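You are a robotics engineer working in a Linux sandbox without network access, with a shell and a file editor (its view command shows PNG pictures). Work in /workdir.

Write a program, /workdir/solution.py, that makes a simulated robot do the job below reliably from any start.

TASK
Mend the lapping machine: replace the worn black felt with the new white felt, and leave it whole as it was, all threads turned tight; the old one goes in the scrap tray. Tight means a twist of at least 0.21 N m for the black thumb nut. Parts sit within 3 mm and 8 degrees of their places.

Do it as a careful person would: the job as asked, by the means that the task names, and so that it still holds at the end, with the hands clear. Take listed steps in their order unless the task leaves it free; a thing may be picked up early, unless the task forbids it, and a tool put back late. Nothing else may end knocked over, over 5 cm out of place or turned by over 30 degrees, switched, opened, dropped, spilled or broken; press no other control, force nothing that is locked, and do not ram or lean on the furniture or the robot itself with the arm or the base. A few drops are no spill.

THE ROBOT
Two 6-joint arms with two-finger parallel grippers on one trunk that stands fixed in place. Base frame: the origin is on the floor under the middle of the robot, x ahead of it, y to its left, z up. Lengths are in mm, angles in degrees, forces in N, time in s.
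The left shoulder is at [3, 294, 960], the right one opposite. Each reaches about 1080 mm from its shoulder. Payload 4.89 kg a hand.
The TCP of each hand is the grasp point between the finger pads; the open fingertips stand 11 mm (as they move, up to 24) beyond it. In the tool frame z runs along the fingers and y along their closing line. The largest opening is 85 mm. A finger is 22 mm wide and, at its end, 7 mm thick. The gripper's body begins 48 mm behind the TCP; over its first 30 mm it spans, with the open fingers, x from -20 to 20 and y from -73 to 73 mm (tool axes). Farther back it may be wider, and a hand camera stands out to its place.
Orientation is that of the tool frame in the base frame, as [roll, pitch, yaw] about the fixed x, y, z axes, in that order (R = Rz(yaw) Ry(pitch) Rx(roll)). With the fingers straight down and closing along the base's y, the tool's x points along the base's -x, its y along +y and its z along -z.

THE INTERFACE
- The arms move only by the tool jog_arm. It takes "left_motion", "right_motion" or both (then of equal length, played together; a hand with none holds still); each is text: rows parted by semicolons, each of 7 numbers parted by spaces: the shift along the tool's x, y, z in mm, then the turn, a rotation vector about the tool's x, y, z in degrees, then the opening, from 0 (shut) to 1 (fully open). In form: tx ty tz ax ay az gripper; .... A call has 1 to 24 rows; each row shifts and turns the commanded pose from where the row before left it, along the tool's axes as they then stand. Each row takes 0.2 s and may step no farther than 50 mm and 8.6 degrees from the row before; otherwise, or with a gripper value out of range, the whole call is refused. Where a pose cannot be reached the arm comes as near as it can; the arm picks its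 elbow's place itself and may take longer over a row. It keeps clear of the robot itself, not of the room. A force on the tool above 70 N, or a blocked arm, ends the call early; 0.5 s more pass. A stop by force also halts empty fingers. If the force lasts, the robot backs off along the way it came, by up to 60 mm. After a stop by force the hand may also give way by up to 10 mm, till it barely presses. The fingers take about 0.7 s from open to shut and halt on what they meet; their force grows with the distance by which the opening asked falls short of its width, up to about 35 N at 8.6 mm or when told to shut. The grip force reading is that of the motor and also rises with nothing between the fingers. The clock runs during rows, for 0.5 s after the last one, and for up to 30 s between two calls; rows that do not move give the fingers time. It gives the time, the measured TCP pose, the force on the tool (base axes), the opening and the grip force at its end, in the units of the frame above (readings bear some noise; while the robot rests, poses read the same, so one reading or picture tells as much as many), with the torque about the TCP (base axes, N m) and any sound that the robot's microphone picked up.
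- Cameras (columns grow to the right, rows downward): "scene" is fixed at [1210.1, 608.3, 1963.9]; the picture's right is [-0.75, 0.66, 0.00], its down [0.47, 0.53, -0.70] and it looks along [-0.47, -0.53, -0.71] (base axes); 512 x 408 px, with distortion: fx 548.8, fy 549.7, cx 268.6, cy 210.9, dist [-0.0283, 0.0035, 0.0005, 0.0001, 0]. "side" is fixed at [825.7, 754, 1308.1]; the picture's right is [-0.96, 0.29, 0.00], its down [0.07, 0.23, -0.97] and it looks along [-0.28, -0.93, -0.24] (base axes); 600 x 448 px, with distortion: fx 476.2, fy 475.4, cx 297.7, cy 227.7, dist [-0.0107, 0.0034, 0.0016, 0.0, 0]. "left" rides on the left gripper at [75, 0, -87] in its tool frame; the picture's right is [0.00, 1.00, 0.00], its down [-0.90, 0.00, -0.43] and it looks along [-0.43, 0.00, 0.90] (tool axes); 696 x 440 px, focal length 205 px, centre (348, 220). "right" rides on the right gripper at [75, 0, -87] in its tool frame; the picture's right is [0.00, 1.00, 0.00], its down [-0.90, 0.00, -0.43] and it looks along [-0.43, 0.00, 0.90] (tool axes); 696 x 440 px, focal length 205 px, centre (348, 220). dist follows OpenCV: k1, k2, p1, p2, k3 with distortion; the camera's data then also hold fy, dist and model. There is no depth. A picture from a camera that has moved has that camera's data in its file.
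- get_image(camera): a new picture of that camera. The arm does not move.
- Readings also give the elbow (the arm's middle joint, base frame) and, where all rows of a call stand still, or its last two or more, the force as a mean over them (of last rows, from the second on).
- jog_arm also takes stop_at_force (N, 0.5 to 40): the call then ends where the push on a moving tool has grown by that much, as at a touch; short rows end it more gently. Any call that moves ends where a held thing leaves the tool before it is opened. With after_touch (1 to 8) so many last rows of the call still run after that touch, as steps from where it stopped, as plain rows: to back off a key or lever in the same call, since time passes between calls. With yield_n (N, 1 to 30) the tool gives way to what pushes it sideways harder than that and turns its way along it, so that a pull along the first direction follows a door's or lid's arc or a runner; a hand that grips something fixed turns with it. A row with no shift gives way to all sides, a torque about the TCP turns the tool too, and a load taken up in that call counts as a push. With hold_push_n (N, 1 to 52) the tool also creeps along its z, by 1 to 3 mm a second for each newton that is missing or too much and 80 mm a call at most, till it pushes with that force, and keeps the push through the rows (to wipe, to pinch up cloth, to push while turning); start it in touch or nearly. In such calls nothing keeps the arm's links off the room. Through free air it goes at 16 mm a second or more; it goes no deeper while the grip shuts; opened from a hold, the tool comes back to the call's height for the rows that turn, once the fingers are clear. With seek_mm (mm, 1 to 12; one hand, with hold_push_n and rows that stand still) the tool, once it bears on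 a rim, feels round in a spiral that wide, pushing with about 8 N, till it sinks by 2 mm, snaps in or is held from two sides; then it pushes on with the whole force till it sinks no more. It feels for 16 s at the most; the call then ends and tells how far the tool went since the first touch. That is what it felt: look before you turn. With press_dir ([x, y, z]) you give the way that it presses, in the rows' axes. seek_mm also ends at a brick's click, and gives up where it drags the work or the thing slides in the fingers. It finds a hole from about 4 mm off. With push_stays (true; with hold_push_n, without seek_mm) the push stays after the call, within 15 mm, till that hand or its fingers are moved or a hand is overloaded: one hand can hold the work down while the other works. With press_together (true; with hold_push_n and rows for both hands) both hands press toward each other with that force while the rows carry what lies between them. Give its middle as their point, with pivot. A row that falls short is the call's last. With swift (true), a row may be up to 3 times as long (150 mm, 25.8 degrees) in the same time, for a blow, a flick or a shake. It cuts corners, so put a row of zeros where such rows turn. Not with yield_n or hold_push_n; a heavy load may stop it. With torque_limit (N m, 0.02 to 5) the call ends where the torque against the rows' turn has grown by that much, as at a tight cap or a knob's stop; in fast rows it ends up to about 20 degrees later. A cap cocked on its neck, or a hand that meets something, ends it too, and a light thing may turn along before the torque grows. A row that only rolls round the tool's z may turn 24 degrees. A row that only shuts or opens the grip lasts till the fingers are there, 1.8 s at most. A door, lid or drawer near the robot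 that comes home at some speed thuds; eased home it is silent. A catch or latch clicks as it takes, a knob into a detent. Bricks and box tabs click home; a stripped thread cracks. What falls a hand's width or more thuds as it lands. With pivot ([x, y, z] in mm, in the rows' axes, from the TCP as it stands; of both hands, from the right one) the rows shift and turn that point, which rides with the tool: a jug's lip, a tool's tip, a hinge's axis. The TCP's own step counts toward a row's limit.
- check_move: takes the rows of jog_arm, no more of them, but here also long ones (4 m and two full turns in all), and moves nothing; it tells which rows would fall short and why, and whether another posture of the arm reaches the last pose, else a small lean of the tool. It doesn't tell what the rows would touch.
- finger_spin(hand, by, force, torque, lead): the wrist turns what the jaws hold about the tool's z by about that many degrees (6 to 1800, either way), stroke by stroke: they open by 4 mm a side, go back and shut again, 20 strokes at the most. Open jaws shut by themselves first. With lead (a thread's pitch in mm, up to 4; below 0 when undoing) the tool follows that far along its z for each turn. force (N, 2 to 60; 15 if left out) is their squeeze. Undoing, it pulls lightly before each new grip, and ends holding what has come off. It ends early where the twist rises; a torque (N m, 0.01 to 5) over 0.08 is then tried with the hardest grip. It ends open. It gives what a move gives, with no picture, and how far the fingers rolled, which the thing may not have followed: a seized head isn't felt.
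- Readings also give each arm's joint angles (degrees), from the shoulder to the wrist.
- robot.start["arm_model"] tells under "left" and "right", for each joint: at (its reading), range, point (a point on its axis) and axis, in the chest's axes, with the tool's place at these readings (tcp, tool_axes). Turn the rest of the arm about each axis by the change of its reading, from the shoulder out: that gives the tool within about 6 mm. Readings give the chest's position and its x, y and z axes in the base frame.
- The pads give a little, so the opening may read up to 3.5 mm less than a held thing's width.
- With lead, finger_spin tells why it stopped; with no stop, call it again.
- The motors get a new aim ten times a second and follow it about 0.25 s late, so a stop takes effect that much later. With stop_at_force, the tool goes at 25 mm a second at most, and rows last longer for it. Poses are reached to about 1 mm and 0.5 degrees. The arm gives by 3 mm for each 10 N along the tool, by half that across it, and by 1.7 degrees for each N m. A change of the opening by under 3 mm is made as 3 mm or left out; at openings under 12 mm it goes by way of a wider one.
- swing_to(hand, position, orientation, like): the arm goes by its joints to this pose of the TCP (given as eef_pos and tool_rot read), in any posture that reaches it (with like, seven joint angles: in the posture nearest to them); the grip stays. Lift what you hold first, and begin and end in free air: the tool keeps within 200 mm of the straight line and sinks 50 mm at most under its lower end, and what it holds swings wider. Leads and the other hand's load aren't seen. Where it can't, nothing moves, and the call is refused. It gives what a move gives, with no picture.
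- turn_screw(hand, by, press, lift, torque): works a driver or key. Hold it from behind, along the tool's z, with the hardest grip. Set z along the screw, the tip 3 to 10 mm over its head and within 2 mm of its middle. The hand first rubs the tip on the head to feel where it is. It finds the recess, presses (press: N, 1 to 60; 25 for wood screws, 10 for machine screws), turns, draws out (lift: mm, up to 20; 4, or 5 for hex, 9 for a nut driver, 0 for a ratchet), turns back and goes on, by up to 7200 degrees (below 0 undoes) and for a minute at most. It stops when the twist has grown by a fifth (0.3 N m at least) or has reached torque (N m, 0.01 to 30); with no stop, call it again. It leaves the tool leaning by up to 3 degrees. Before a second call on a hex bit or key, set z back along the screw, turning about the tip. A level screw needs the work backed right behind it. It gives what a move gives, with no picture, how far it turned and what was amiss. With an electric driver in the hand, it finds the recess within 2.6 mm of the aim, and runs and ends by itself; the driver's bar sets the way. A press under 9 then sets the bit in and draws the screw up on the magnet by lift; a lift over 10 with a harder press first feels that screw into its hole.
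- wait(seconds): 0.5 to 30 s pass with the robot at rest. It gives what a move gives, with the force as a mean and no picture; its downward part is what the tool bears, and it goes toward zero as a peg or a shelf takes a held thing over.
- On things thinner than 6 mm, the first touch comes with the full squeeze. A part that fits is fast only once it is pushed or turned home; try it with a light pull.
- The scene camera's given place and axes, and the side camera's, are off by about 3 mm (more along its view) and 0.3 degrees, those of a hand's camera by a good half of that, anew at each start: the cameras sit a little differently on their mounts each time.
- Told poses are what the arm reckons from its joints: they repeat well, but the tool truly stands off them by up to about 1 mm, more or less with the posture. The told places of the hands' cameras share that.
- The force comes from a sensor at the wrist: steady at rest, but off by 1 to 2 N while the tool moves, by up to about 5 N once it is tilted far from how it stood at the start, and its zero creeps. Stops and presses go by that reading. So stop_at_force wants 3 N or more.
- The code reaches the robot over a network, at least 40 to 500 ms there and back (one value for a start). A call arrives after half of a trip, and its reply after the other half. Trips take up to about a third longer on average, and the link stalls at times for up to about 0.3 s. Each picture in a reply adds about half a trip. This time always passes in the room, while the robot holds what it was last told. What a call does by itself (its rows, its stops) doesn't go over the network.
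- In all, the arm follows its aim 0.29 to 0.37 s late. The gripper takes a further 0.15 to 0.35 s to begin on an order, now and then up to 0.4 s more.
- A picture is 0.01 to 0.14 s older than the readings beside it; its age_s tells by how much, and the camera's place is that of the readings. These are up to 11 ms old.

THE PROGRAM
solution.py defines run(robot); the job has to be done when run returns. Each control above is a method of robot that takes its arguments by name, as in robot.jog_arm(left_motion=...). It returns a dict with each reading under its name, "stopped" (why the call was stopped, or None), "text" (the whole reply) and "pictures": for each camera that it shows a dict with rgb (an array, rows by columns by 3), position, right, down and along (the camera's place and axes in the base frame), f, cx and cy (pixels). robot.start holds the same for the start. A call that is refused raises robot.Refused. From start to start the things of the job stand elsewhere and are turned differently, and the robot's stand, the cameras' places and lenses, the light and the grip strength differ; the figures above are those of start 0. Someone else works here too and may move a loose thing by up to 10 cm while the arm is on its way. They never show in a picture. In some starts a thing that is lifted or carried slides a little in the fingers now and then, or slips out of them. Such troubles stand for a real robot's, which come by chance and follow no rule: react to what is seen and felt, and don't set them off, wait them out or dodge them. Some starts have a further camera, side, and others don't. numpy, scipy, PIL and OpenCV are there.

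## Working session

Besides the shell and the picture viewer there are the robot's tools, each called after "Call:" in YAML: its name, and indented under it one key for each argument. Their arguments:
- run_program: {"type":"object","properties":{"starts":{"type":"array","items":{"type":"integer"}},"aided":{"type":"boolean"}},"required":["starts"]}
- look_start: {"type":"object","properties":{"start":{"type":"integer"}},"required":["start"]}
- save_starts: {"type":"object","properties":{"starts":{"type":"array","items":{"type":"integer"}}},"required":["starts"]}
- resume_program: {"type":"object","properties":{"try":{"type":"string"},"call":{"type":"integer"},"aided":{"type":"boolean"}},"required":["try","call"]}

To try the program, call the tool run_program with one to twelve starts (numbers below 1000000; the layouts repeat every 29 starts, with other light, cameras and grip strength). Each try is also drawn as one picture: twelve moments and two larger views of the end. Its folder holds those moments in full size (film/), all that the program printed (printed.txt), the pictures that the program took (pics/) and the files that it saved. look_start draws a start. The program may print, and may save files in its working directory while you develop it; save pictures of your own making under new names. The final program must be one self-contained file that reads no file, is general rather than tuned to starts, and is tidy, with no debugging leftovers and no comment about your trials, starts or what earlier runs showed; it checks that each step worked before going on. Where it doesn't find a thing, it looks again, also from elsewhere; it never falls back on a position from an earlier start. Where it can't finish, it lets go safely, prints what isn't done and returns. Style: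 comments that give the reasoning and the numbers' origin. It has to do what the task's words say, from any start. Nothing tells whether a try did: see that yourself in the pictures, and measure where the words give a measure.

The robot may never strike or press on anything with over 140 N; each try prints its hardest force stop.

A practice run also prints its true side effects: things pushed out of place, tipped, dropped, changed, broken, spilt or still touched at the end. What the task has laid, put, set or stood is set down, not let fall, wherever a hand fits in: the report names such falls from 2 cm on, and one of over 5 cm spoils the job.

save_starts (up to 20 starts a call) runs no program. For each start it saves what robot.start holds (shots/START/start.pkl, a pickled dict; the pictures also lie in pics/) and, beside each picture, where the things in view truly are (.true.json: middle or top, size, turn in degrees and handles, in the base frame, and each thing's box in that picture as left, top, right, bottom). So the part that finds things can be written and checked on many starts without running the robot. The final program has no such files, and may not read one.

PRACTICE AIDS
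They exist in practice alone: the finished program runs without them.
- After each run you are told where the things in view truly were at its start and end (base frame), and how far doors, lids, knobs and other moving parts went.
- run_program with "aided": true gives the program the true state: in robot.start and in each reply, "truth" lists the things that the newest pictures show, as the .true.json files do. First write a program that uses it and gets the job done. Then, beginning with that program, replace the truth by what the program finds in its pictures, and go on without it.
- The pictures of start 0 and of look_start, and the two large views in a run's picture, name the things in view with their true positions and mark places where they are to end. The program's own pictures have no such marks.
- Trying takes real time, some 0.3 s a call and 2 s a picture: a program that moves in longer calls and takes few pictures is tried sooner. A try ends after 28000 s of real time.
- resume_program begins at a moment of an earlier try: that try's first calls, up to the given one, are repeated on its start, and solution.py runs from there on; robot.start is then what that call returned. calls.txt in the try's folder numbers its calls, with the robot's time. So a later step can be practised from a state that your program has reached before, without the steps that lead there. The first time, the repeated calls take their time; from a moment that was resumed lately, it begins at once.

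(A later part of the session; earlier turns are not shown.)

```bash
cd /workdir && cat build.sh && wc -l src/*.py && cat src/a_head.py src/b_vision.py
```

```text
cd /workdir; cat src/[a-y]_*.py > sol.py
if [ "$1" = dev ]; then cat sol.py src/z_dev.py > solution.py; fi
if [ "$1" = final ]; then cp sol.py solution.py; fi
python3 -c "import sol"
  110 src/a_head.py
  277 src/b_vision.py
  277 src/c_plan.py
  133 src/d_hand.py
  447 src/e_job.py
   77 src/z_dev.py
 1321 total
"""Change the felt of the lapping machine.

From the top down the spindle carries a snap-on cap, a thumb nut, a flange, a mop, a spacer and
the worn felt. The right hand takes them off one by one, parks them on the table, lays the worn
felt in the scrap tray and builds the stack up again on the new felt. The left hand only watches.

Lengths are in mm, angles in degrees, forces in N and torques in N m, all in the base frame
unless said otherwise. The place of a round part is the middle of its underside.
"""
from collections import namedtuple
from dataclasses import dataclass

import cv2
import numpy as np
from scipy.optimize import least_squares
from scipy.spatial.transform import Rotation

UP = np.array([0.0, 0.0, 1.0])

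# Sizes of the bench and the machine, as measured with the hand camera and by touch.
TABLE = 940.0
HOUSING_SIDE, HOUSING_TOP = 125.0, TABLE + 62
SPINDLE_TOP = TABLE + 164
BORE = 10.0  # of all the loose discs; the spindle is 8 mm thick
TRAY_SIDE, TRAY_WALL, TRAY_FLOOR, TRAY_RIM = 110.0, 5.0, TABLE + 4, TABLE + 24

# Weights of red, green and blue by which a thing may stand out from what lies round it.
RED, YELLOW, NOT_TEAL = (1, -1, 0), (0.6, 0.4, -1), (1, -0.7, 0)
DARK, LIGHT, NOT_RED = (-0.33, -0.33, -0.33), (0.33, 0.33, 0.33), (-0.8, 0, 0)


@dataclass(frozen=True)
class Part:
    name: str
    diameter: float
    height: float
    seat: float  # height of the underside when the part is in its place on the machine
    colour: str
    contrasts: tuple
    chamfer: float = 0.5  # by so much the outline lies below the top

    @property
    def radius(self):
        return self.diameter / 2


PLATE = Part("steel plate", 108.6, 2, HOUSING_TOP, "bare", (NOT_TEAL,), 0)
OLD_FELT = Part("worn black felt", 58, 14, TABLE + 82, "dark", (DARK, NOT_RED))
NEW_FELT = Part("white felt", 58, 14, TABLE + 82, "white", (LIGHT, DARK))
SPACER = Part("brass spacer", 24, 16, TABLE + 96, "yellow", (YELLOW, NOT_RED))
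MOP = Part("yellow cotton mop", 58, 14, TABLE + 112, "yellow", (YELLOW,))
FLANGE = Part("clamp flange", 36, 10, TABLE + 126, "grey", (LIGHT, DARK))
NUT = Part("black thumb nut", 30, 15, TABLE + 136, "glossy black", (DARK, NOT_RED))
CAP = Part("red spindle cap", 16, 17, TABLE + 156, "red", (RED,), 3.8)


class Trouble(Exception):
    """A step has not worked; the message says what was seen or felt."""


def at(xy, z):
    return np.array([xy[0], xy[1], z], float)


def unit(v):
    return v / np.linalg.norm(v, axis=-1, keepdims=True)


def direction(angle):
    """Level unit vector(s) at that angle from the base's x."""
    a = np.radians(angle)
    return np.stack([np.cos(a), np.sin(a), np.zeros_like(a)], -1)


def lattice(*ranges):
    """All combinations of the given values, one to a row."""
    return np.stack(np.meshgrid(*ranges, indexing="ij"), -1).reshape(-1, len(ranges))


def span(half, step):
    n = int(round(half / step))
    return np.arange(-n, n + 1) * step


# The map of the bench: all that the right arm can reach, in cells of 2 mm.
CELL = 2.0
MAP_CORNER = np.array([300.0, -560.0])
MAP_SHAPE = (440, 540)
MAP_XY = (MAP_CORNER + CELL * lattice(*map(np.arange, MAP_SHAPE))).reshape(*MAP_SHAPE, 2)


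def cells(points):
    """Index of the map cells under the points."""
    index = np.rint((np.asarray(points)[..., :2] - MAP_CORNER) / CELL).astype(int)
    return np.clip(index[..., 0], 0, MAP_SHAPE[0] - 1), np.clip(index[..., 1], 0, MAP_SHAPE[1] - 1)


def map_plane(z):
    return np.dstack([MAP_XY, np.full(MAP_SHAPE, z)])


def round_kernel(radius):
    size = 2 * int(round(radius / CELL)) + 1
    return cv2.getStructuringElement(cv2.MORPH_ELLIPSE, (size, size))


def square_distance(xy, centre, yaw):
    """Half the side of the square about that centre, turned by yaw, on which the points lie."""
    offset = xy - centre
    return np.maximum(abs(offset @ direction(yaw)[:2]), abs(offset @ direction(yaw + 90)[:2]))


# ---------------------------------------------------------------------------------- seeing

# True finds score 0.4 to 0.8. Near the expected place a chance likeness stays below LIKELY,
# and on the whole bare table below SURE.
LIKELY, SURE = 0.27, 0.42
TRAY_SEEN = 0.6  # the tray scores 0.7 to 0.9 when all of it is in view


class View:
    """A picture with its camera. Colours are scaled so that the table top is (1, 1, 1)."""

    def __init__(self, picture, mount=np.zeros(6)):
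        self.picture = picture
        self.remount(mount)
        rgb = cv2.GaussianBlur(np.asarray(picture["rgb"], np.float32), (0, 0), 0.7)
        # The table is the one large light thing in view, so the brightest quarter is mostly table.
        pixels = rgb[::3, ::3].reshape(-1, 3)
        level = pixels.sum(1)
        light = pixels[level >= 0.7 * np.percentile(level, 95)]
        unclipped = light[light.max(1) < 250]
        tint = np.median(unit(unclipped if len(unclipped) > 500 else light), 0)
        white = tint * np.median(np.linalg.norm(light, axis=1))
        # Clipping all channels at the same level keeps glare from taking on a tint.
        self.image = np.minimum(rgb / white, 255 / white.max()).astype(np.float32)

    def remount(self, mount):
        """Correct the told place of the camera by a shift and a turn in its own axes."""
        told = np.array([self.picture[key] for key in ("right", "down", "along")], float)
        self.eye = np.asarray(self.picture["position"], float) + mount[:3] @ told
        self.axes = Rotation.from_rotvec(mount[3:], degrees=True).as_matrix() @ told

    def project(self, points):
        camera = self.picture
        local = (points - self.eye) @ self.axes.T
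        depth = np.maximum(local[..., 2], 1e-3)
        x, y = np.clip(local[..., 0] / depth, -3, 3), np.clip(local[..., 1] / depth, -3, 3)
        if "dist" in camera:
            k1, k2, p1, p2, k3 = camera["dist"]
            rr = np.minimum(x * x + y * y, 1.0)
            gain = 1 + rr * (k1 + rr * (k2 + rr * k3))
            x, y = (x * gain + 2 * p1 * x * y + p2 * (rr + 2 * x * x),
                    y * gain + 2 * p2 * x * y + p1 * (rr + 2 * y * y))
        pixel = np.stack([camera["f"] * x + camera["cx"],
                          camera.get("fy", camera["f"]) * y + camera["cy"]], -1)
        return np.where(local[..., 2:] > 1, pixel - 0.5, -100.0)  # cx and cy count from the pixels' edge

    def sample(self, pixels):
        """Colours at the pixels; NaN outside the picture."""
        flat = pixels.reshape(-1, 2).astype(np.float32)
        # cv2.remap wants a two-dimensional map with sides under 32767.
        grid = np.resize(flat, (len(flat) // 1024 + 1, 1024, 2))
        found = cv2.remap(self.image, grid, None, cv2.INTER_LINEAR, borderValue=(np.nan,) * 3)
        return found.reshape(-1, 3)[:len(flat)].reshape(*pixels.shape[:-1], 3)

    def colours(self, points):
        return self.sample(self.project(points))

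    def pixel_size(self, point):
        return np.linalg.norm(point - self.eye, axis=-1) / self.picture["f"]


def is_colour(rgb, name):
    """Which colours are of the named kind. The limits leave room for shade and colour casts."""
    r, g, b = np.moveaxis(rgb, -1, 0)
    level = (r + g + b) / 3
    if name == "red":
        return (r > 1.55 * g) & (r > 1.55 * b) & (r > 0.2) & (g < 1.4 * b + 0.03)
    if name == "yellow":
        return (g > 1.35 * b) & (r > 0.95 * g) & (r > 0.15)
    if name == "teal":
        return (g - r > 0.035 + 0.05 * level) & (abs(b - g) < 0.45 * (g - r) + 0.015)
    if name == "dark":
        return (level < 0.45) & (np.ptp(rgb, axis=-1) < 0.16)
    if name == "glossy black":  # it turns grey where it mirrors the lamp
        return (level < 0.75) & (np.ptp(rgb, axis=-1) < 0.09)
    if name == "bare":
        return (g - r < 0.03 + 0.05 * level) & (level > 0.12)
    tinted = np.maximum(abs(r - g), abs(b - g)) / (level + 0.05)
    if name == "grey":
        return (tinted < 0.22) & (level > 0.2)
    if name == "white":  # the hand's own shadow takes up to half the light
        return (tinted < 0.25) & (level > 0.36)
    if name == "table":
        return (tinted < 0.1) & (level > 0.55)
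    raise ValueError(name)


def rings(view, places, axis, radius, height, angle):
    """Points round upright parts, and the way round at each; angle 0 faces the camera."""
    toward = view.eye - places
    toward = unit(toward - (toward @ axis)[:, None] * axis)[:, None]
    across = np.cross(axis, toward)
    cos, sin = np.cos(np.radians(angle))[:, None], np.sin(np.radians(angle))[:, None]
    outward = cos * toward + sin * across
    points = places[:, None] + np.reshape(radius, (-1, 1)) * outward + np.reshape(height, (-1, 1)) * axis
    return points, cos * across - sin * toward


def edges(part):
    """A part's edges as rows of radius, height, angle, and the way that the edge runs.

    The way is 0 for an edge that runs round the part, and 1 or -1 for one that runs up or down.
    """
    def arc(radius, height, first, last, count):
        return [(radius, height, angle, 0) for angle in np.linspace(first, last, count)]

    if part is PLATE:  # the stack hides the far side
        return np.array(arc(part.radius, 0.5, -110, 110, 40))
    top = part.height - part.chamfer
    if part in (NEW_FELT, FLANGE):  # their sides hardly differ from the table
        return np.array(arc(part.radius, top, 0, 352, 45) + arc(BORE / 2, top, 0, 340, 18))
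    rows = arc(part.radius, top, 100, 260, 20) + arc(part.radius, 0.3, -70, 70, 18)
    if part.height > part.radius:
        rows += [(part.radius, height, 85 * way, way)
                 for height in np.linspace(0.2, 0.8, 5) * top for way in (1, -1)]
    return np.array(rows)


def edge_score(view, part, places, axis=UP, reach=1.0):
    """How well the picture's edges follow the part's, from 0 to 1, for each of the places."""
    radius, height, angle, way = edges(part).T
    points, along = rings(view, places, axis, radius, height, angle)
    along = np.where(way[:, None] == 0, along, way[:, None] * axis)
    pixels = view.project(points)
    tangent = unit(view.project(points + 0.1 * along) - pixels + 1e-9)
    outward = reach * np.stack([-tangent[..., 1], tangent[..., 0]], -1)
    step = (view.sample(pixels - outward) - view.sample(pixels + outward)) @ np.float32(part.contrasts).T
    step = np.maximum(np.nan_to_num(step).max(-1), 0)
    # Levelling off keeps one strong edge from outweighing the rest of the outline.
    return (step / (step + 0.12)).mean(1)


def colour_score(view, part, places, axis=UP):
    """Share of the part's top that has its colour, for each of the places."""
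    angle = np.linspace(-110, 110, 12) if part is PLATE else np.arange(0.0, 360, 30)
    radius = 0.5 * part.radius if part is CAP else max(0.75 * part.radius, BORE / 2 + 3.5)
    face = view.colours(rings(view, places, axis, radius, part.height, angle)[0])
    share = is_colour(face, part.colour).mean(1)
    if part is PLATE:
        housing = view.colours(rings(view, places, axis, part.radius + 3.5, 0, angle)[0])
        share = share * is_colour(housing, "teal").mean(1)
    if part is SPACER:  # its polished top may glare white
        side = view.colours(rings(view, places, axis, part.radius, part.height / 2, np.linspace(-50, 50, 6))[0])
        share = np.maximum(share, is_colour(side, part.colour).mean(1))
    if part is NEW_FELT:  # only its dark bore tells it from the bare table
        bore = view.colours(places + part.height * axis).mean(-1)
        share = share * (bore < 0.88 * np.median(face.mean(-1), 1))
    return share


def refine(view, part, place, axis=UP, ways=np.eye(3)[:2], reach=2.0):
    """The place, within about reach along the two ways, at which the edges fit best."""
    for half, step in ((reach, reach / 5), (reach / 4, reach / 20)):
        trials = place + lattice(span(half, step), span(half, step)) @ ways
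        score = edge_score(view, part, trials, axis)
        place = trials[score.argmax()]
    return place, score.max() * colour_score(view, part, place[None], axis)[0]


def rough_scores(view, part, places):
    """How well an upright part fits at each of many places, give or take a pixel."""
    # Two points, on the top and on the near side, rule out most places cheaply.
    out, colour = (part.radius + 4, "teal") if part is PLATE else (0.7 * part.radius, part.colour)
    probes = rings(view, places, UP, [out, part.radius], [part.height, part.height / 2], np.zeros(2))[0]
    likely = np.flatnonzero(is_colour(view.colours(probes), colour).any(1))
    scores = np.zeros(len(places))
    for first in range(0, len(likely), 4000):
        chunk = likely[first:first + 4000]
        share = colour_score(view, part, places[chunk])
        chunk, share = chunk[share > 0.45], share[share > 0.45]
        if len(chunk):
            scores[chunk] = share * edge_score(view, part, places[chunk], reach=1.5)
    return scores


def find_round(view, part, near, within):
    """Best place and score of an upright part, level with a point and within so far of it."""
    places = near + lattice(span(within, 1.5), span(within, 1.5), [0])
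    scores = rough_scores(view, part, places)
    return refine(view, part, places[scores.argmax()]) if scores.any() else (near, 0.0)


def find_loose(views, part, ground, doubt):
    """Best place and score of a part anywhere on the ground, a map of heights; doubt lowers the score.

    A chance likeness seldom holds from two sides, so the second best view gives the score.
    """
    places, maps = np.dstack([MAP_XY, ground]), []
    for view in views:
        near = np.linalg.norm(MAP_XY - view.eye[:2], axis=-1) < 330  # farther off, too much looks alike
        near &= np.isfinite(ground)
        scores = np.zeros(MAP_SHAPE, np.float32)
        scores[near] = rough_scores(view, part, places[near])
        maps.append(scores)
    agreed = np.sort([cv2.dilate(scores, round_kernel(CELL)) for scores in maps], 0)[-2] - doubt
    merit = np.where(np.isfinite(ground), agreed + 0.1 * np.max(maps, 0), -np.inf)
    cell = np.unravel_index(merit.argmax(), MAP_SHAPE)
    return places[cell], agreed[cell]


def housing_yaw(views, xy):
    """The turn of the square housing: its four corners show teal where its sides do not."""
    yaws = np.arange(0.0, 90, 2)
    angle, radius = lattice([45, 135, 225, 315], [68, 72, 76, 80]).T
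    corners = at(xy, HOUSING_TOP - 2) + radius[:, None] * direction(yaws[:, None] + angle)
    votes = sum(is_colour(view.colours(corners), "teal").sum(1) for view in views)
    return np.degrees(np.angle(np.exp(4j * np.radians(yaws)) @ votes ** 2)) / 4


def find_tray(view):
    """Middle, turn and score of the red tray. Dark things such as the fingers count as unseen."""
    rim, foot = (view.colours(map_plane(z)) for z in (TRAY_RIM - 1, TABLE + 2))
    # Only within the tray's own square is it red both at the rim's height and at the table's.
    red = is_colour(rim, "red") & is_colour(foot, "red")
    other = (is_colour(rim, "white") | is_colour(foot, "white"))
    evidence = red.astype(np.float32) - other
    offsets = CELL * lattice(span(50, 1), span(50, 1)).reshape(101, 101, 2)
    best = (None, 0.0, 0.0)
    for yaw in np.arange(0.0, 90, 5):
        half = square_distance(offsets, 0, yaw)
        inside = half < TRAY_SIDE / 2 - 2
        round_it = (half > TRAY_SIDE / 2) & (half < TRAY_SIDE / 2 + 14)
        pattern = inside / inside.sum() - 0.5 * round_it / round_it.sum()
        fit = cv2.filter2D(evidence, -1, pattern.astype(np.float32)) / 1.5
        index = np.unravel_index(fit.argmax(), fit.shape)
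        if fit[index] > best[2]:
            best = (MAP_XY[index], yaw, float(fit[index]))
    return best


def bare_table(view):
    """Map of where this view shows bare table: the largest smooth patch of its colour."""
    plane = map_plane(TABLE)
    rgb = view.colours(plane)
    level = np.nan_to_num(rgb.mean(-1))
    smooth = cv2.morphologyEx(level, cv2.MORPH_GRADIENT, np.ones((3, 3), np.uint8)) < 0.12
    near = view.pixel_size(plane) < 2.5
    mask = (is_colour(rgb, "table") & smooth & near).astype(np.uint8)
    mask = cv2.morphologyEx(mask, cv2.MORPH_OPEN, round_kernel(6))
    count, labels, stats, _ = cv2.connectedComponentsWithStats(mask)
    if count < 2:
        return np.zeros(MAP_SHAPE, bool)
    return labels == 1 + stats[1:, cv2.CC_STAT_AREA].argmax()


def calibrate(views, guess):
    """The hand camera's true mount and the spindle's place, from views all round the spindle.

    An error of the mount turns with the wrist while the machine stays, so the two part cleanly.
    The cap stands where held parts will be and the plate far below it: together they fix both
    the shift and the turn. Returns the mount, the place and the largest misfit in pixels.
    """
    marks = []
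    for view in views:
        plate, score = find_round(view, PLATE, at(guess, PLATE.seat), 25)
        if score < LIKELY:
            continue
        for part in (PLATE, MOP, CAP):
            place, score = find_round(view, part, at(plate, part.seat), 6)
            if score > LIKELY:
                marks.append((view, part.seat + part.height / 2, view.project(place + part.height / 2 * UP)))
    if len(marks) < 6:
        return None, None, np.inf

    def misfit(q):
        rows = []
        for view, z, pixel in marks:
            view.remount(q[:6])
            rows.append(view.project(at(q[6:], z)) - pixel)
        # A fit is good to some 0.3 px; the mount is told to be within about 1.5 mm and 0.2 degrees.
        # These marks say little about a shift along the view, so that is held near zero.
        return np.concatenate([np.ravel(rows) / 0.3, q[:3] / [1.5, 1.5, 0.6], q[3:6] / 0.2])

    fit = least_squares(misfit, np.r_[np.zeros(6), guess[:2]], loss="soft_l1", x_scale=1.0)
    return fit.x[:6], fit.x[6:], 0.3 * abs(misfit(fit.x)[:-6]).max()
```

```bash
cd /workdir && cat src/c_plan.py src/d_hand.py
```

```text
# -------------------------------------------------------------------------------- planning
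# A pose is [x, y, z, yaw, tilt]. The fingers point down, tipped by tilt toward the direction
# yaw, and they close level, across that direction. The camera trails behind them.

# The right arm, from robot.start["arm_model"].
SHOULDER = np.array([60.0, -420.0, 960.0])
UPPER_ARM, FOREARM, SIDE_STEP, WRIST_STEP, WRIST_TO_TCP = 425.0, 392.0, 134.0, 100.0, 242.0
ROLL_LIMIT = 165.0  # the last joint ends at 175

CAMERA = np.array([75.0, 0.0, -87.0])
# The hand behind its fingers as balls (x, y, z, radius) in the tool frame: body, camera, cable box.
HAND_BODY = [(0, 0, -88, 42), (0, 0, -125, 45), (0, 0, -170, 45), (0, 0, -210, 48),
             (*CAMERA, 24), (55, 0, -112, 20), (-48, 0, -90, 24), (-48, 0, -115, 24)]

# The tilts at which a part is held on the spindle. The felt sits so deep that an upright palm
# would meet the tip; the thin flange, the nut and the cap want upright fingers.
TILTS = {CAP: (0,), NUT: (0,), FLANGE: (0,), MOP: (0, 15, 30), SPACER: (0, 15, 30),
         OLD_FELT: (30, 35, 40), NEW_FELT: (30, 35, 40)}
ANY_TILT = (0, 15, 30, 40)  # beyond that the camera comes down to the table
HOVER = 42.0  # so far over the table, fingers and load clear the tray and the other things on it
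CLUTTER_TOP = TABLE + 28  # whatever is not seen to be bare table is taken to be this high


def raised(pose, by):
    return pose + np.multiply.outer(by, [0, 0, 1, 0, 0])


def tool_axes(pose):
    """Rows x, y, z of the tool frame."""
    ahead, left = direction(pose[..., 3]), direction(pose[..., 3] + 90)
    cos, sin = np.cos(np.radians(pose[..., 4:])), np.sin(np.radians(pose[..., 4:]))
    return np.stack([-cos * ahead - sin * UP, left, sin * ahead - cos * UP], -2)


def fingertips(opening):
    """How far the fingertips stand beyond the TCP; they swing forward as they shut."""
    return np.interp(opening, [16, 36, 58, 72, 85], [24.1, 22.8, 19.1, 15.5, 10.8])


def open_for(part):
    return part.diameter + 14  # 7 mm of play on either side


def grip_offset(part, tilt):
    """The part's place in the tool frame when it is held at that tilt."""
    sin, cos = np.sin(np.radians(tilt)), np.cos(np.radians(tilt))
    # The lowest corner of the fingers (11 mm off their middle) keeps just above the underside,
    # and tilted fingers reach a little past the middle so that the pads bear on the widest place.
    gap = {FLANGE: 1.5, SPACER: 3.0, CAP: 2.5}.get(part, 2.0)
    ahead, up = 10 * sin, gap + 11 * sin
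    return np.array([ahead * cos + up * sin, 0, fingertips(part.diameter) + up * cos - ahead * sin])


def holding_pose(place, offset, yaw, tilt):
    """The pose(s) at which a thing that has this offset in the tool frame is at the place."""
    pose = np.zeros(np.shape(yaw) + (5,))
    pose[..., 3], pose[..., 4] = yaw, tilt
    pose[..., :3] = place - offset @ tool_axes(pose)
    return pose


def heading(point):
    """Direction of the right arm's plane when its wrist is over the point."""
    offset = point[..., :2] - SHOULDER[:2]
    aside = np.arcsin(np.minimum(SIDE_STEP / np.linalg.norm(offset, axis=-1), 1))
    return np.degrees(np.arctan2(offset[..., 1], offset[..., 0]) - aside)


def arm(pose):
    """Points along the wrist and forearm, and how far the pose is within reach (below 0: beyond)."""
    along = tool_axes(pose)[..., 2, :]
    wrist = pose[..., :3] - WRIST_TO_TCP * along
    left = direction(heading(wrist) + 90)
    bend = wrist - WRIST_STEP * unit(np.cross(along, left))
    end = bend - SIDE_STEP * left
    stretch = np.linalg.norm(end - SHOULDER, axis=-1, keepdims=True)
    out = (end - SHOULDER) / stretch
    foot = (UPPER_ARM ** 2 - FOREARM ** 2 + stretch ** 2) / (2 * stretch)
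    elbow = SHOULDER + foot * out + np.sqrt(np.maximum(UPPER_ARM ** 2 - foot ** 2, 0)) * np.cross(out, left)
    points = [wrist, bend, (bend + end) / 2] + [end + k * (elbow - end) for k in (0, 0.17, 0.34)]
    slack = np.minimum(UPPER_ARM + FOREARM - 6 - stretch[..., 0],
                       ROLL_LIMIT - abs(heading(wrist) - pose[..., 3]))
    return np.stack(points, -2), slack


def balls(pose, opening):
    """Centres and radii of balls that fill the fingers, the hand, the wrist and the forearm."""
    tip, inner = fingertips(opening), opening / 2
    finger = [(x, inner + 3.5, tip - back, 5.0) for x in (-6, 6) for back in (5, 14, 23)]
    finger += [(0, inner + 10, tip - 40, 15), (0, inner + 20, tip - 53, 16),
               (0, inner / 2 + 42, -58, 19), (0, 55, -82, 20)]
    hand = np.vstack([finger, np.multiply(finger, [1, -1, 1, 1]), HAND_BODY])
    links = arm(pose)[0]
    centres = pose[..., None, :3] + hand[:, :3] @ tool_axes(pose)
    return np.concatenate([centres, links], -2), np.r_[hand[:, 3], np.full(links.shape[-2], 56.0)]


def distance_map(mask):
    """How far each map cell lies inside the mask."""
    return CELL * cv2.distanceTransform(mask.astype(np.uint8), cv2.DIST_L2, 5)


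class Bench:
    """What is known of the bench, and the choice of grips and paths that follows from it."""

    def __init__(self, spindle):
        self.spindle, self.housing_yaw = np.array(spindle[:2]), None
        self.tray, self.tray_yaw = None, 0.0
        self.places = {}  # of the parts on the spindle and on the table
        self.bare = np.zeros(MAP_SHAPE, bool)
        self.to_edge = self.to_clutter = None

    def on_spindle(self, part):
        return at(self.spindle, part.seat)

    def solids(self, xy):
        """For each known thing: itself, how far the points are beside it, and its top."""
        from_spindle = np.linalg.norm(xy - self.spindle, axis=-1)
        if self.housing_yaw is None:
            yield "housing", from_spindle - HOUSING_SIDE / np.sqrt(2), HOUSING_TOP + 2
        else:
            yield ("housing", square_distance(xy, self.spindle, self.housing_yaw) - HOUSING_SIDE / 2,
                   HOUSING_TOP + 2)
        yield "spindle", from_spindle - BORE / 2, SPINDLE_TOP
        if self.tray is not None:
            wall = square_distance(xy, self.tray, self.tray_yaw) - (TRAY_SIDE - TRAY_WALL) / 2
            yield "tray", abs(wall) - TRAY_WALL / 2, TRAY_RIM
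        for part, place in self.places.items():
            yield part, np.linalg.norm(xy - place[:2], axis=-1) - part.radius, place[2] + part.height

    def in_tray(self, xy):
        return square_distance(xy, self.tray, self.tray_yaw) < TRAY_SIDE / 2

    def ground(self, part):
        """Map of the height at which the loose part would stand; NaN where it has no room."""
        ground = np.where(self.in_tray(MAP_XY), TRAY_FLOOR, TABLE)
        for thing, beside, top in self.solids(MAP_XY):
            if thing == "housing":
                ground[beside < 0] = top
            if thing is not part:
                ground[(beside < part.radius - 4) & (top > ground)] = np.nan
        return ground

    def map_table(self, views):
        """Note where the table is bare, and where there may be something else on it."""
        self.bare |= np.any([bare_table(view) for view in views], 0)
        if not self.bare.any():
            raise Trouble("no bare table was seen")
        known = self.bare | self.in_tray(MAP_XY)
        for _, beside, _ in self.solids(MAP_XY):
            known |= beside < 12  # with its shadow
        # Nearer to the robot than all the bare table there are only its trim and air.
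        inward = MAP_XY[..., 0] - MAP_XY[self.bare][:, 0].min()
        self.to_edge = distance_map(known & (inward >= 0))
        self.to_clutter = distance_map(known | (inward < 16))

    def gaps(self, points, widths=0.0, skip=()):
        """How far level discs of those radii about the points are from the things on the bench."""
        solids = list(self.solids(points[..., :2]))
        if self.to_clutter is not None:
            solids.append(("clutter", self.to_clutter[cells(points)], CLUTTER_TOP))
        return np.min([np.hypot(np.maximum(beside - widths, 0), np.maximum(points[..., 2] - top, 0))
                       for thing, beside, top in solids if thing not in skip], 0)

    def room(self, poses, opening, load=None, skip=()):
        """The least gap between the robot, with its load, and the things on the bench."""
        centres, radii = balls(poses, opening)
        room = (self.gaps(centres, skip=skip) - radii).min(-1)
        if load:
            place = poses[..., :3] + load.offset @ tool_axes(poses)
            room = np.minimum(room, self.gaps(place, load.part.radius, skip))
        return room

    def grips(self, part, places, offset, tilt, skip=()):
        """The best pose for taking or leaving the part at each of the places, with its room and merit."""
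        turn = span(150.0 if tilt < 20 else 100.0, 10.0 if len(places) > 1 else 3.0)
        poses = holding_pose(places[:, None], offset, heading(places)[:, None] + turn, tilt)
        above, skip = raised(poses, HOVER), (part, *skip)
        slack = np.minimum(arm(poses)[1], arm(above)[1])
        room = np.full(slack.shape, -np.inf)
        room[slack > 0] = np.min([self.room(raised(poses[slack > 0], lift), open_for(part), skip=skip)
                                  for lift in (0, HOVER / 2)], 0)
        # From above, the camera has to see the part's near side past the machine.
        eye = above[..., :3] + CAMERA @ tool_axes(above)
        share = np.linspace(0.3, 0.7, 5)[:, None, None, None]
        hidden = (self.gaps(eye + share * (places[:, None] - eye), 0.6 * part.radius, skip) < 1).any(0)
        merit = np.minimum(room, 14) + 0.3 * np.minimum(slack, 15) - 0.02 * abs(turn) - 10 * hidden
        best = np.arange(len(places)), merit.argmax(1)
        return poses[best], room[best], merit[best]

    def parking(self, part, ways, keep_free):
        """A pose for leaving the part on the bare table, or None.

        ways: the pairs of offset and tilt to choose from. keep_free: balls to stay out of.
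        """
        xy = MAP_XY[::5, ::5].reshape(-1, 2)
        places = np.column_stack([xy, np.full(len(xy), TABLE)])
        edge = self.to_edge[cells(xy)] - part.radius
        apart = np.min([beside for thing, beside, _ in self.solids(xy) if thing is not part], 0)
        for centre, radius in keep_free:
            if centre[2] - radius < TABLE + part.height:
                apart = np.minimum(apart, np.linalg.norm(xy - centre[:2], axis=1) - radius)
        apart = apart - part.radius
        free = (edge > 4) & (apart > 5) & ~self.in_tray(xy)
        # Well in from the edge, apart from other things, and no longer a carry than need be.
        worth = (0.3 * np.minimum(edge, 30) + 0.4 * np.minimum(apart, 20)
                 - 0.02 * np.linalg.norm(xy - self.spindle, axis=1))
        best = (None, -np.inf)
        for offset, tilt in ways:
            # It also has to be taken up again, at one of its own tilts.
            again = min(TILTS[part], key=lambda own: abs(own - tilt))
            grips = [(offset, tilt)] + [(grip_offset(part, again), again)] * (again != tilt)
            slack = np.min([arm(raised(holding_pose(places, held, heading(places), lean), HOVER))[1]
                            for held, lean in grips], 0)
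            fit = np.flatnonzero(free & (slack > -10))
            fit = fit[np.argsort(-worth[fit])[:150]]
            if len(fit):
                poses, room, merit = zip(*(self.grips(part, places[fit], *grip) for grip in grips))
                merit = np.where(np.min(room, 0) > 3, np.min(merit, 0) + worth[fit] - 0.2 * tilt, -np.inf)
                if merit.max() > best[1]:
                    best = (poses[0][merit.argmax()], merit.max())
        return best[0]

    def taking(self, part, skip=()):
        """The best pose for taking a loose part, or None.

        Where its own tilts have no room any other will do, and as a last resort what is not bare
        table is taken to be flat, like a cloth: the hand goes down by feel in any case.
        """
        place = self.places[part][None]
        for tilts, flat in ((TILTS[part], ()), (ANY_TILT, ()), (ANY_TILT, ("clutter",))):
            grips = {tilt: self.grips(part, place, grip_offset(part, tilt), tilt, (*skip, *flat)) for tilt in tilts}
            merits = {tilt: merit[0] - 0.2 * tilt for tilt, (_, room, merit) in grips.items() if room[0] > 0}
            if merits:
                return grips[max(merits, key=merits.get)][0][0]
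        return None

    def route(self, start, goal, opening, load=None):
        """Poses to go through, in straight lines, that keep the robot in reach and off everything.

        Beginning with up, across and down, two corners are shaken about at random, ever more
        finely, and the cheapest path is kept each time.
        """
        def rate(corners):
            ends = [np.broadcast_to(pose, (len(corners), 1, 5)) for pose in (start, goal)]
            knots = np.concatenate([ends[0], corners, ends[1]], 1)
            legs = np.diff(knots, axis=1)
            length = np.linalg.norm(legs * [1, 1, 1, 1.2, 2], axis=-1, keepdims=True)
            poses = knots[:, :-1, None] + np.linspace(0, 1, 14)[:, None] * legs[:, :, None]
            room, slack = self.room(poses, opening, load), arm(poses)[1]
            trouble = (np.maximum(22 - room, 0) / 6) ** 2 + np.maximum(4 - slack, 0)
            if load and self.to_edge is not None:  # should it slip, it had better not land on the floor
                trouble = trouble + np.maximum(20 - self.to_edge[cells(poses)], 0) / 20
            return (length * (1 + trouble)).sum((1, 2)), room.min((1, 2)), slack.min((1, 2))

        ends = np.array([start, goal])
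        least_room = min(self.room(ends, opening, load).min() - 1.5, 5)
        least_slack = min(arm(ends)[1].min() - 2, 0)
        straight = start + np.outer([1 / 3, 2 / 3], goal - start)
        _, room, slack = rate(straight[None])
        if room[0] > min(self.room(ends, opening, load).min() - 1, 20) and slack[0] > least_slack:
            return [goal]
        random = np.random.default_rng(0)
        corners = raised(ends, ends[:, 2].max() - ends[:, 2])
        for spread in (90, 70, 50, 35, 25, 15, 8) * 3:
            trials = corners + spread * random.normal(size=(60, 2, 5)) * [1, 1, 0.7, 0.4, 0 if load else 0.1]
            trials[0] = corners
            trials[..., 2] = np.maximum(trials[..., 2], ends[:, 2].min())
            trials[..., 4] = np.clip(trials[..., 4], 0, max(ends[:, 4].max(), 30))
            cost, room, slack = rate(trials)
            best = cost.argmin()
            corners = trials[best]
            if spread == 8 and room[best] > least_room and slack[best] > least_slack:
                return [*corners, goal]
        raise Trouble("there is no clear way for the arm")


# ---------------------------------------------------------------------------------- moving

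# A held part, its place in the tool frame, and the tilt at which it lies level.
Load = namedtuple("Load", "part offset tilt")
MOST_SLIDE = 10.0  # a part that has slid farther than this is no longer between the pads


class Hand:
    """One arm. jog_arm moves relative to the commanded pose, so that pose is kept track of here."""

    def __init__(self, robot, side):
        self.robot, self.side, self.reply = robot, side, robot.start
        self.opening = min(self.read("width"), 85.0)
        self.load = None
        self.mount = np.zeros(6)
        self.pose = np.zeros(5)
        self.rebase()

    def read(self, name):
        return np.array(self.reply[f"{self.side}_{name}"], float)

    def rebase(self):
        """Take the measured pose for the commanded one."""
        self.axes = Rotation.from_euler("xyz", self.read("tool_rot"), degrees=True).as_matrix().T
        yaw = np.degrees(np.arctan2(-self.axes[1, 0], self.axes[1, 1]))
        # The last joint tells how often the wrist has gone round.
        rough = self.read("joint angles")[0] - self.read("joint angles")[-1]
        yaw = rough + (yaw - rough + 180) % 360 - 180
        self.pose = np.r_[self.read("eef_pos"), yaw, np.degrees(np.arcsin(self.axes[2] @ direction(yaw)))]

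    @property
    def gap(self):
        """Between the fingers."""
        return self.load.part.diameter if self.load else self.opening

    @property
    def load_height(self):
        """Of the held part's underside, if it has not slid."""
        return self.pose[2] + self.load.offset @ self.axes[:, 2]

    def jog(self, poses, **options):
        """One call through the poses. Returns whether it ran to its end."""
        rows, position, axes = [], self.pose[:3], self.axes
        for pose in poses:
            turn = Rotation.from_matrix(axes @ tool_axes(pose).T).as_rotvec(degrees=True)
            rows.append([*axes @ (pose[:3] - position), *turn, self.opening / 85])
            position, axes = pose[:3], tool_axes(pose)
        text = "; ".join(" ".join(f"{value:.3f}" for value in row) for row in rows)
        self.reply = self.robot.jog_arm(**{f"{self.side}_motion": text}, **options)
        self.pose, self.axes = np.array(poses[-1]), axes
        astray = np.linalg.norm(self.read("eef_pos") - position) > 8
        if self.reply["stopped"] or astray or "hold_push_n" in options:
            self.rebase()
        if self.load and not self.holds(self.load.part):
            part = self.load.part
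            self.release()
            raise Trouble(f"the {part.name} has slipped out of the fingers")
        return not self.reply["stopped"] and not astray

    def line(self, goal, share, **options):
        poses = self.pose + np.outer(share, goal - self.pose)
        return all(self.jog(poses[first:first + 24], **options) for first in range(0, len(poses), 24))

    def move(self, goal):
        """Go straight to the pose through free air, easing in and out."""
        shift, turn = np.linalg.norm((goal - self.pose)[:3]), np.hypot(*(goal - self.pose)[3:])
        # The middle rows are 1.57 times the mean; a row may be 50 mm and 8.6 degrees.
        count = int(max(shift / 28, turn / 5.2, np.sqrt(shift) / 2.5)) + 1
        if not self.line(goal, (1 - np.cos(np.linspace(0, np.pi, count + 1)[1:])) / 2):
            raise Trouble(f"the arm did not get through ({self.reply['stopped'] or 'out of reach'})")
        # A little that is left over is half drift of the reckoning and half friction in the joints.
        pose, axes = self.pose, self.axes
        self.rebase()
        if np.linalg.norm((self.pose - pose)[:3]) < 2 and abs(self.axes - axes).max() < 0.012:
            self.pose = (self.pose + pose) / 2
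            self.axes = Rotation.from_matrix([self.axes, axes]).mean().as_matrix()

    def roll(self, by, rise=0.0, **options):
        """Turn the upright hand about its axis; such rows may be 24 degrees each."""
        return self.line(self.pose + [0, 0, rise, by, 0], np.linspace(0, 1, int(abs(by) / 23) + 2)[1:], **options)

    def feel(self, goal, step, force, expected=0.0):
        """Go up or down to the pose till a touch. Returns how far from it the hand has stopped.

        The force is noisy on the move, so a touch sooner than expected has to come twice.
        """
        short = np.inf
        for _ in range(5):
            count = int(np.linalg.norm((goal - self.pose)[:3]) / step) + 1
            if self.line(goal, np.linspace(0, 1, count + 1)[1:], stop_at_force=force):
                return 0.0
            # After a touch the commanded pose stays on the line of the rows.
            self.pose, self.axes = raised(goal, self.pose[2] - goal[2]), tool_axes(goal)
            before, short = short, abs(self.pose[2] - goal[2])
            if short <= expected or before - short < 1:
                break
        return short

    def lift_load(self, height, step, force, expected=0.0):
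        """Feel straight up or down till the held part's underside is at that height."""
        return self.feel(raised(self.pose, height - self.load_height), step, force, expected)

    def lower_load(self, height):
        """Lower the held part until it bears, which it should at that height: the last bit gently."""
        if self.load_height < height + 16 or not self.lift_load(height + 12, 5, 7):
            self.lift_load(height - 4, 2, 4.5, expected=5.5)

    def seek(self, force):
        """Feel round for the hole, pressing straight down, and push home."""
        self.jog([self.pose, self.pose], hold_push_n=force, seek_mm=5,
                 press_dir=[float(value) for value in self.axes @ -UP])

    def release(self):
        self.opening, self.load = open_for(self.load.part), None
        self.jog([self.pose])

    def shut_on(self, part, tilt):
        """Shut the fingers; they have to meet something of the part's size."""
        self.opening = 0.0
        self.jog([self.pose])
        self.load = Load(part, grip_offset(part, tilt), tilt)
        if not self.holds(part):
            self.release()
            raise Trouble(f"the fingers missed the {part.name}")

    def holds(self, part):
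        # The pads give, so the opening may read up to 3.5 mm too little.
        return -3.5 < self.read("width") - part.diameter < 2

    def look(self):
        return View(self.robot.get_image(camera=self.side)["pictures"][self.side], self.mount)
```

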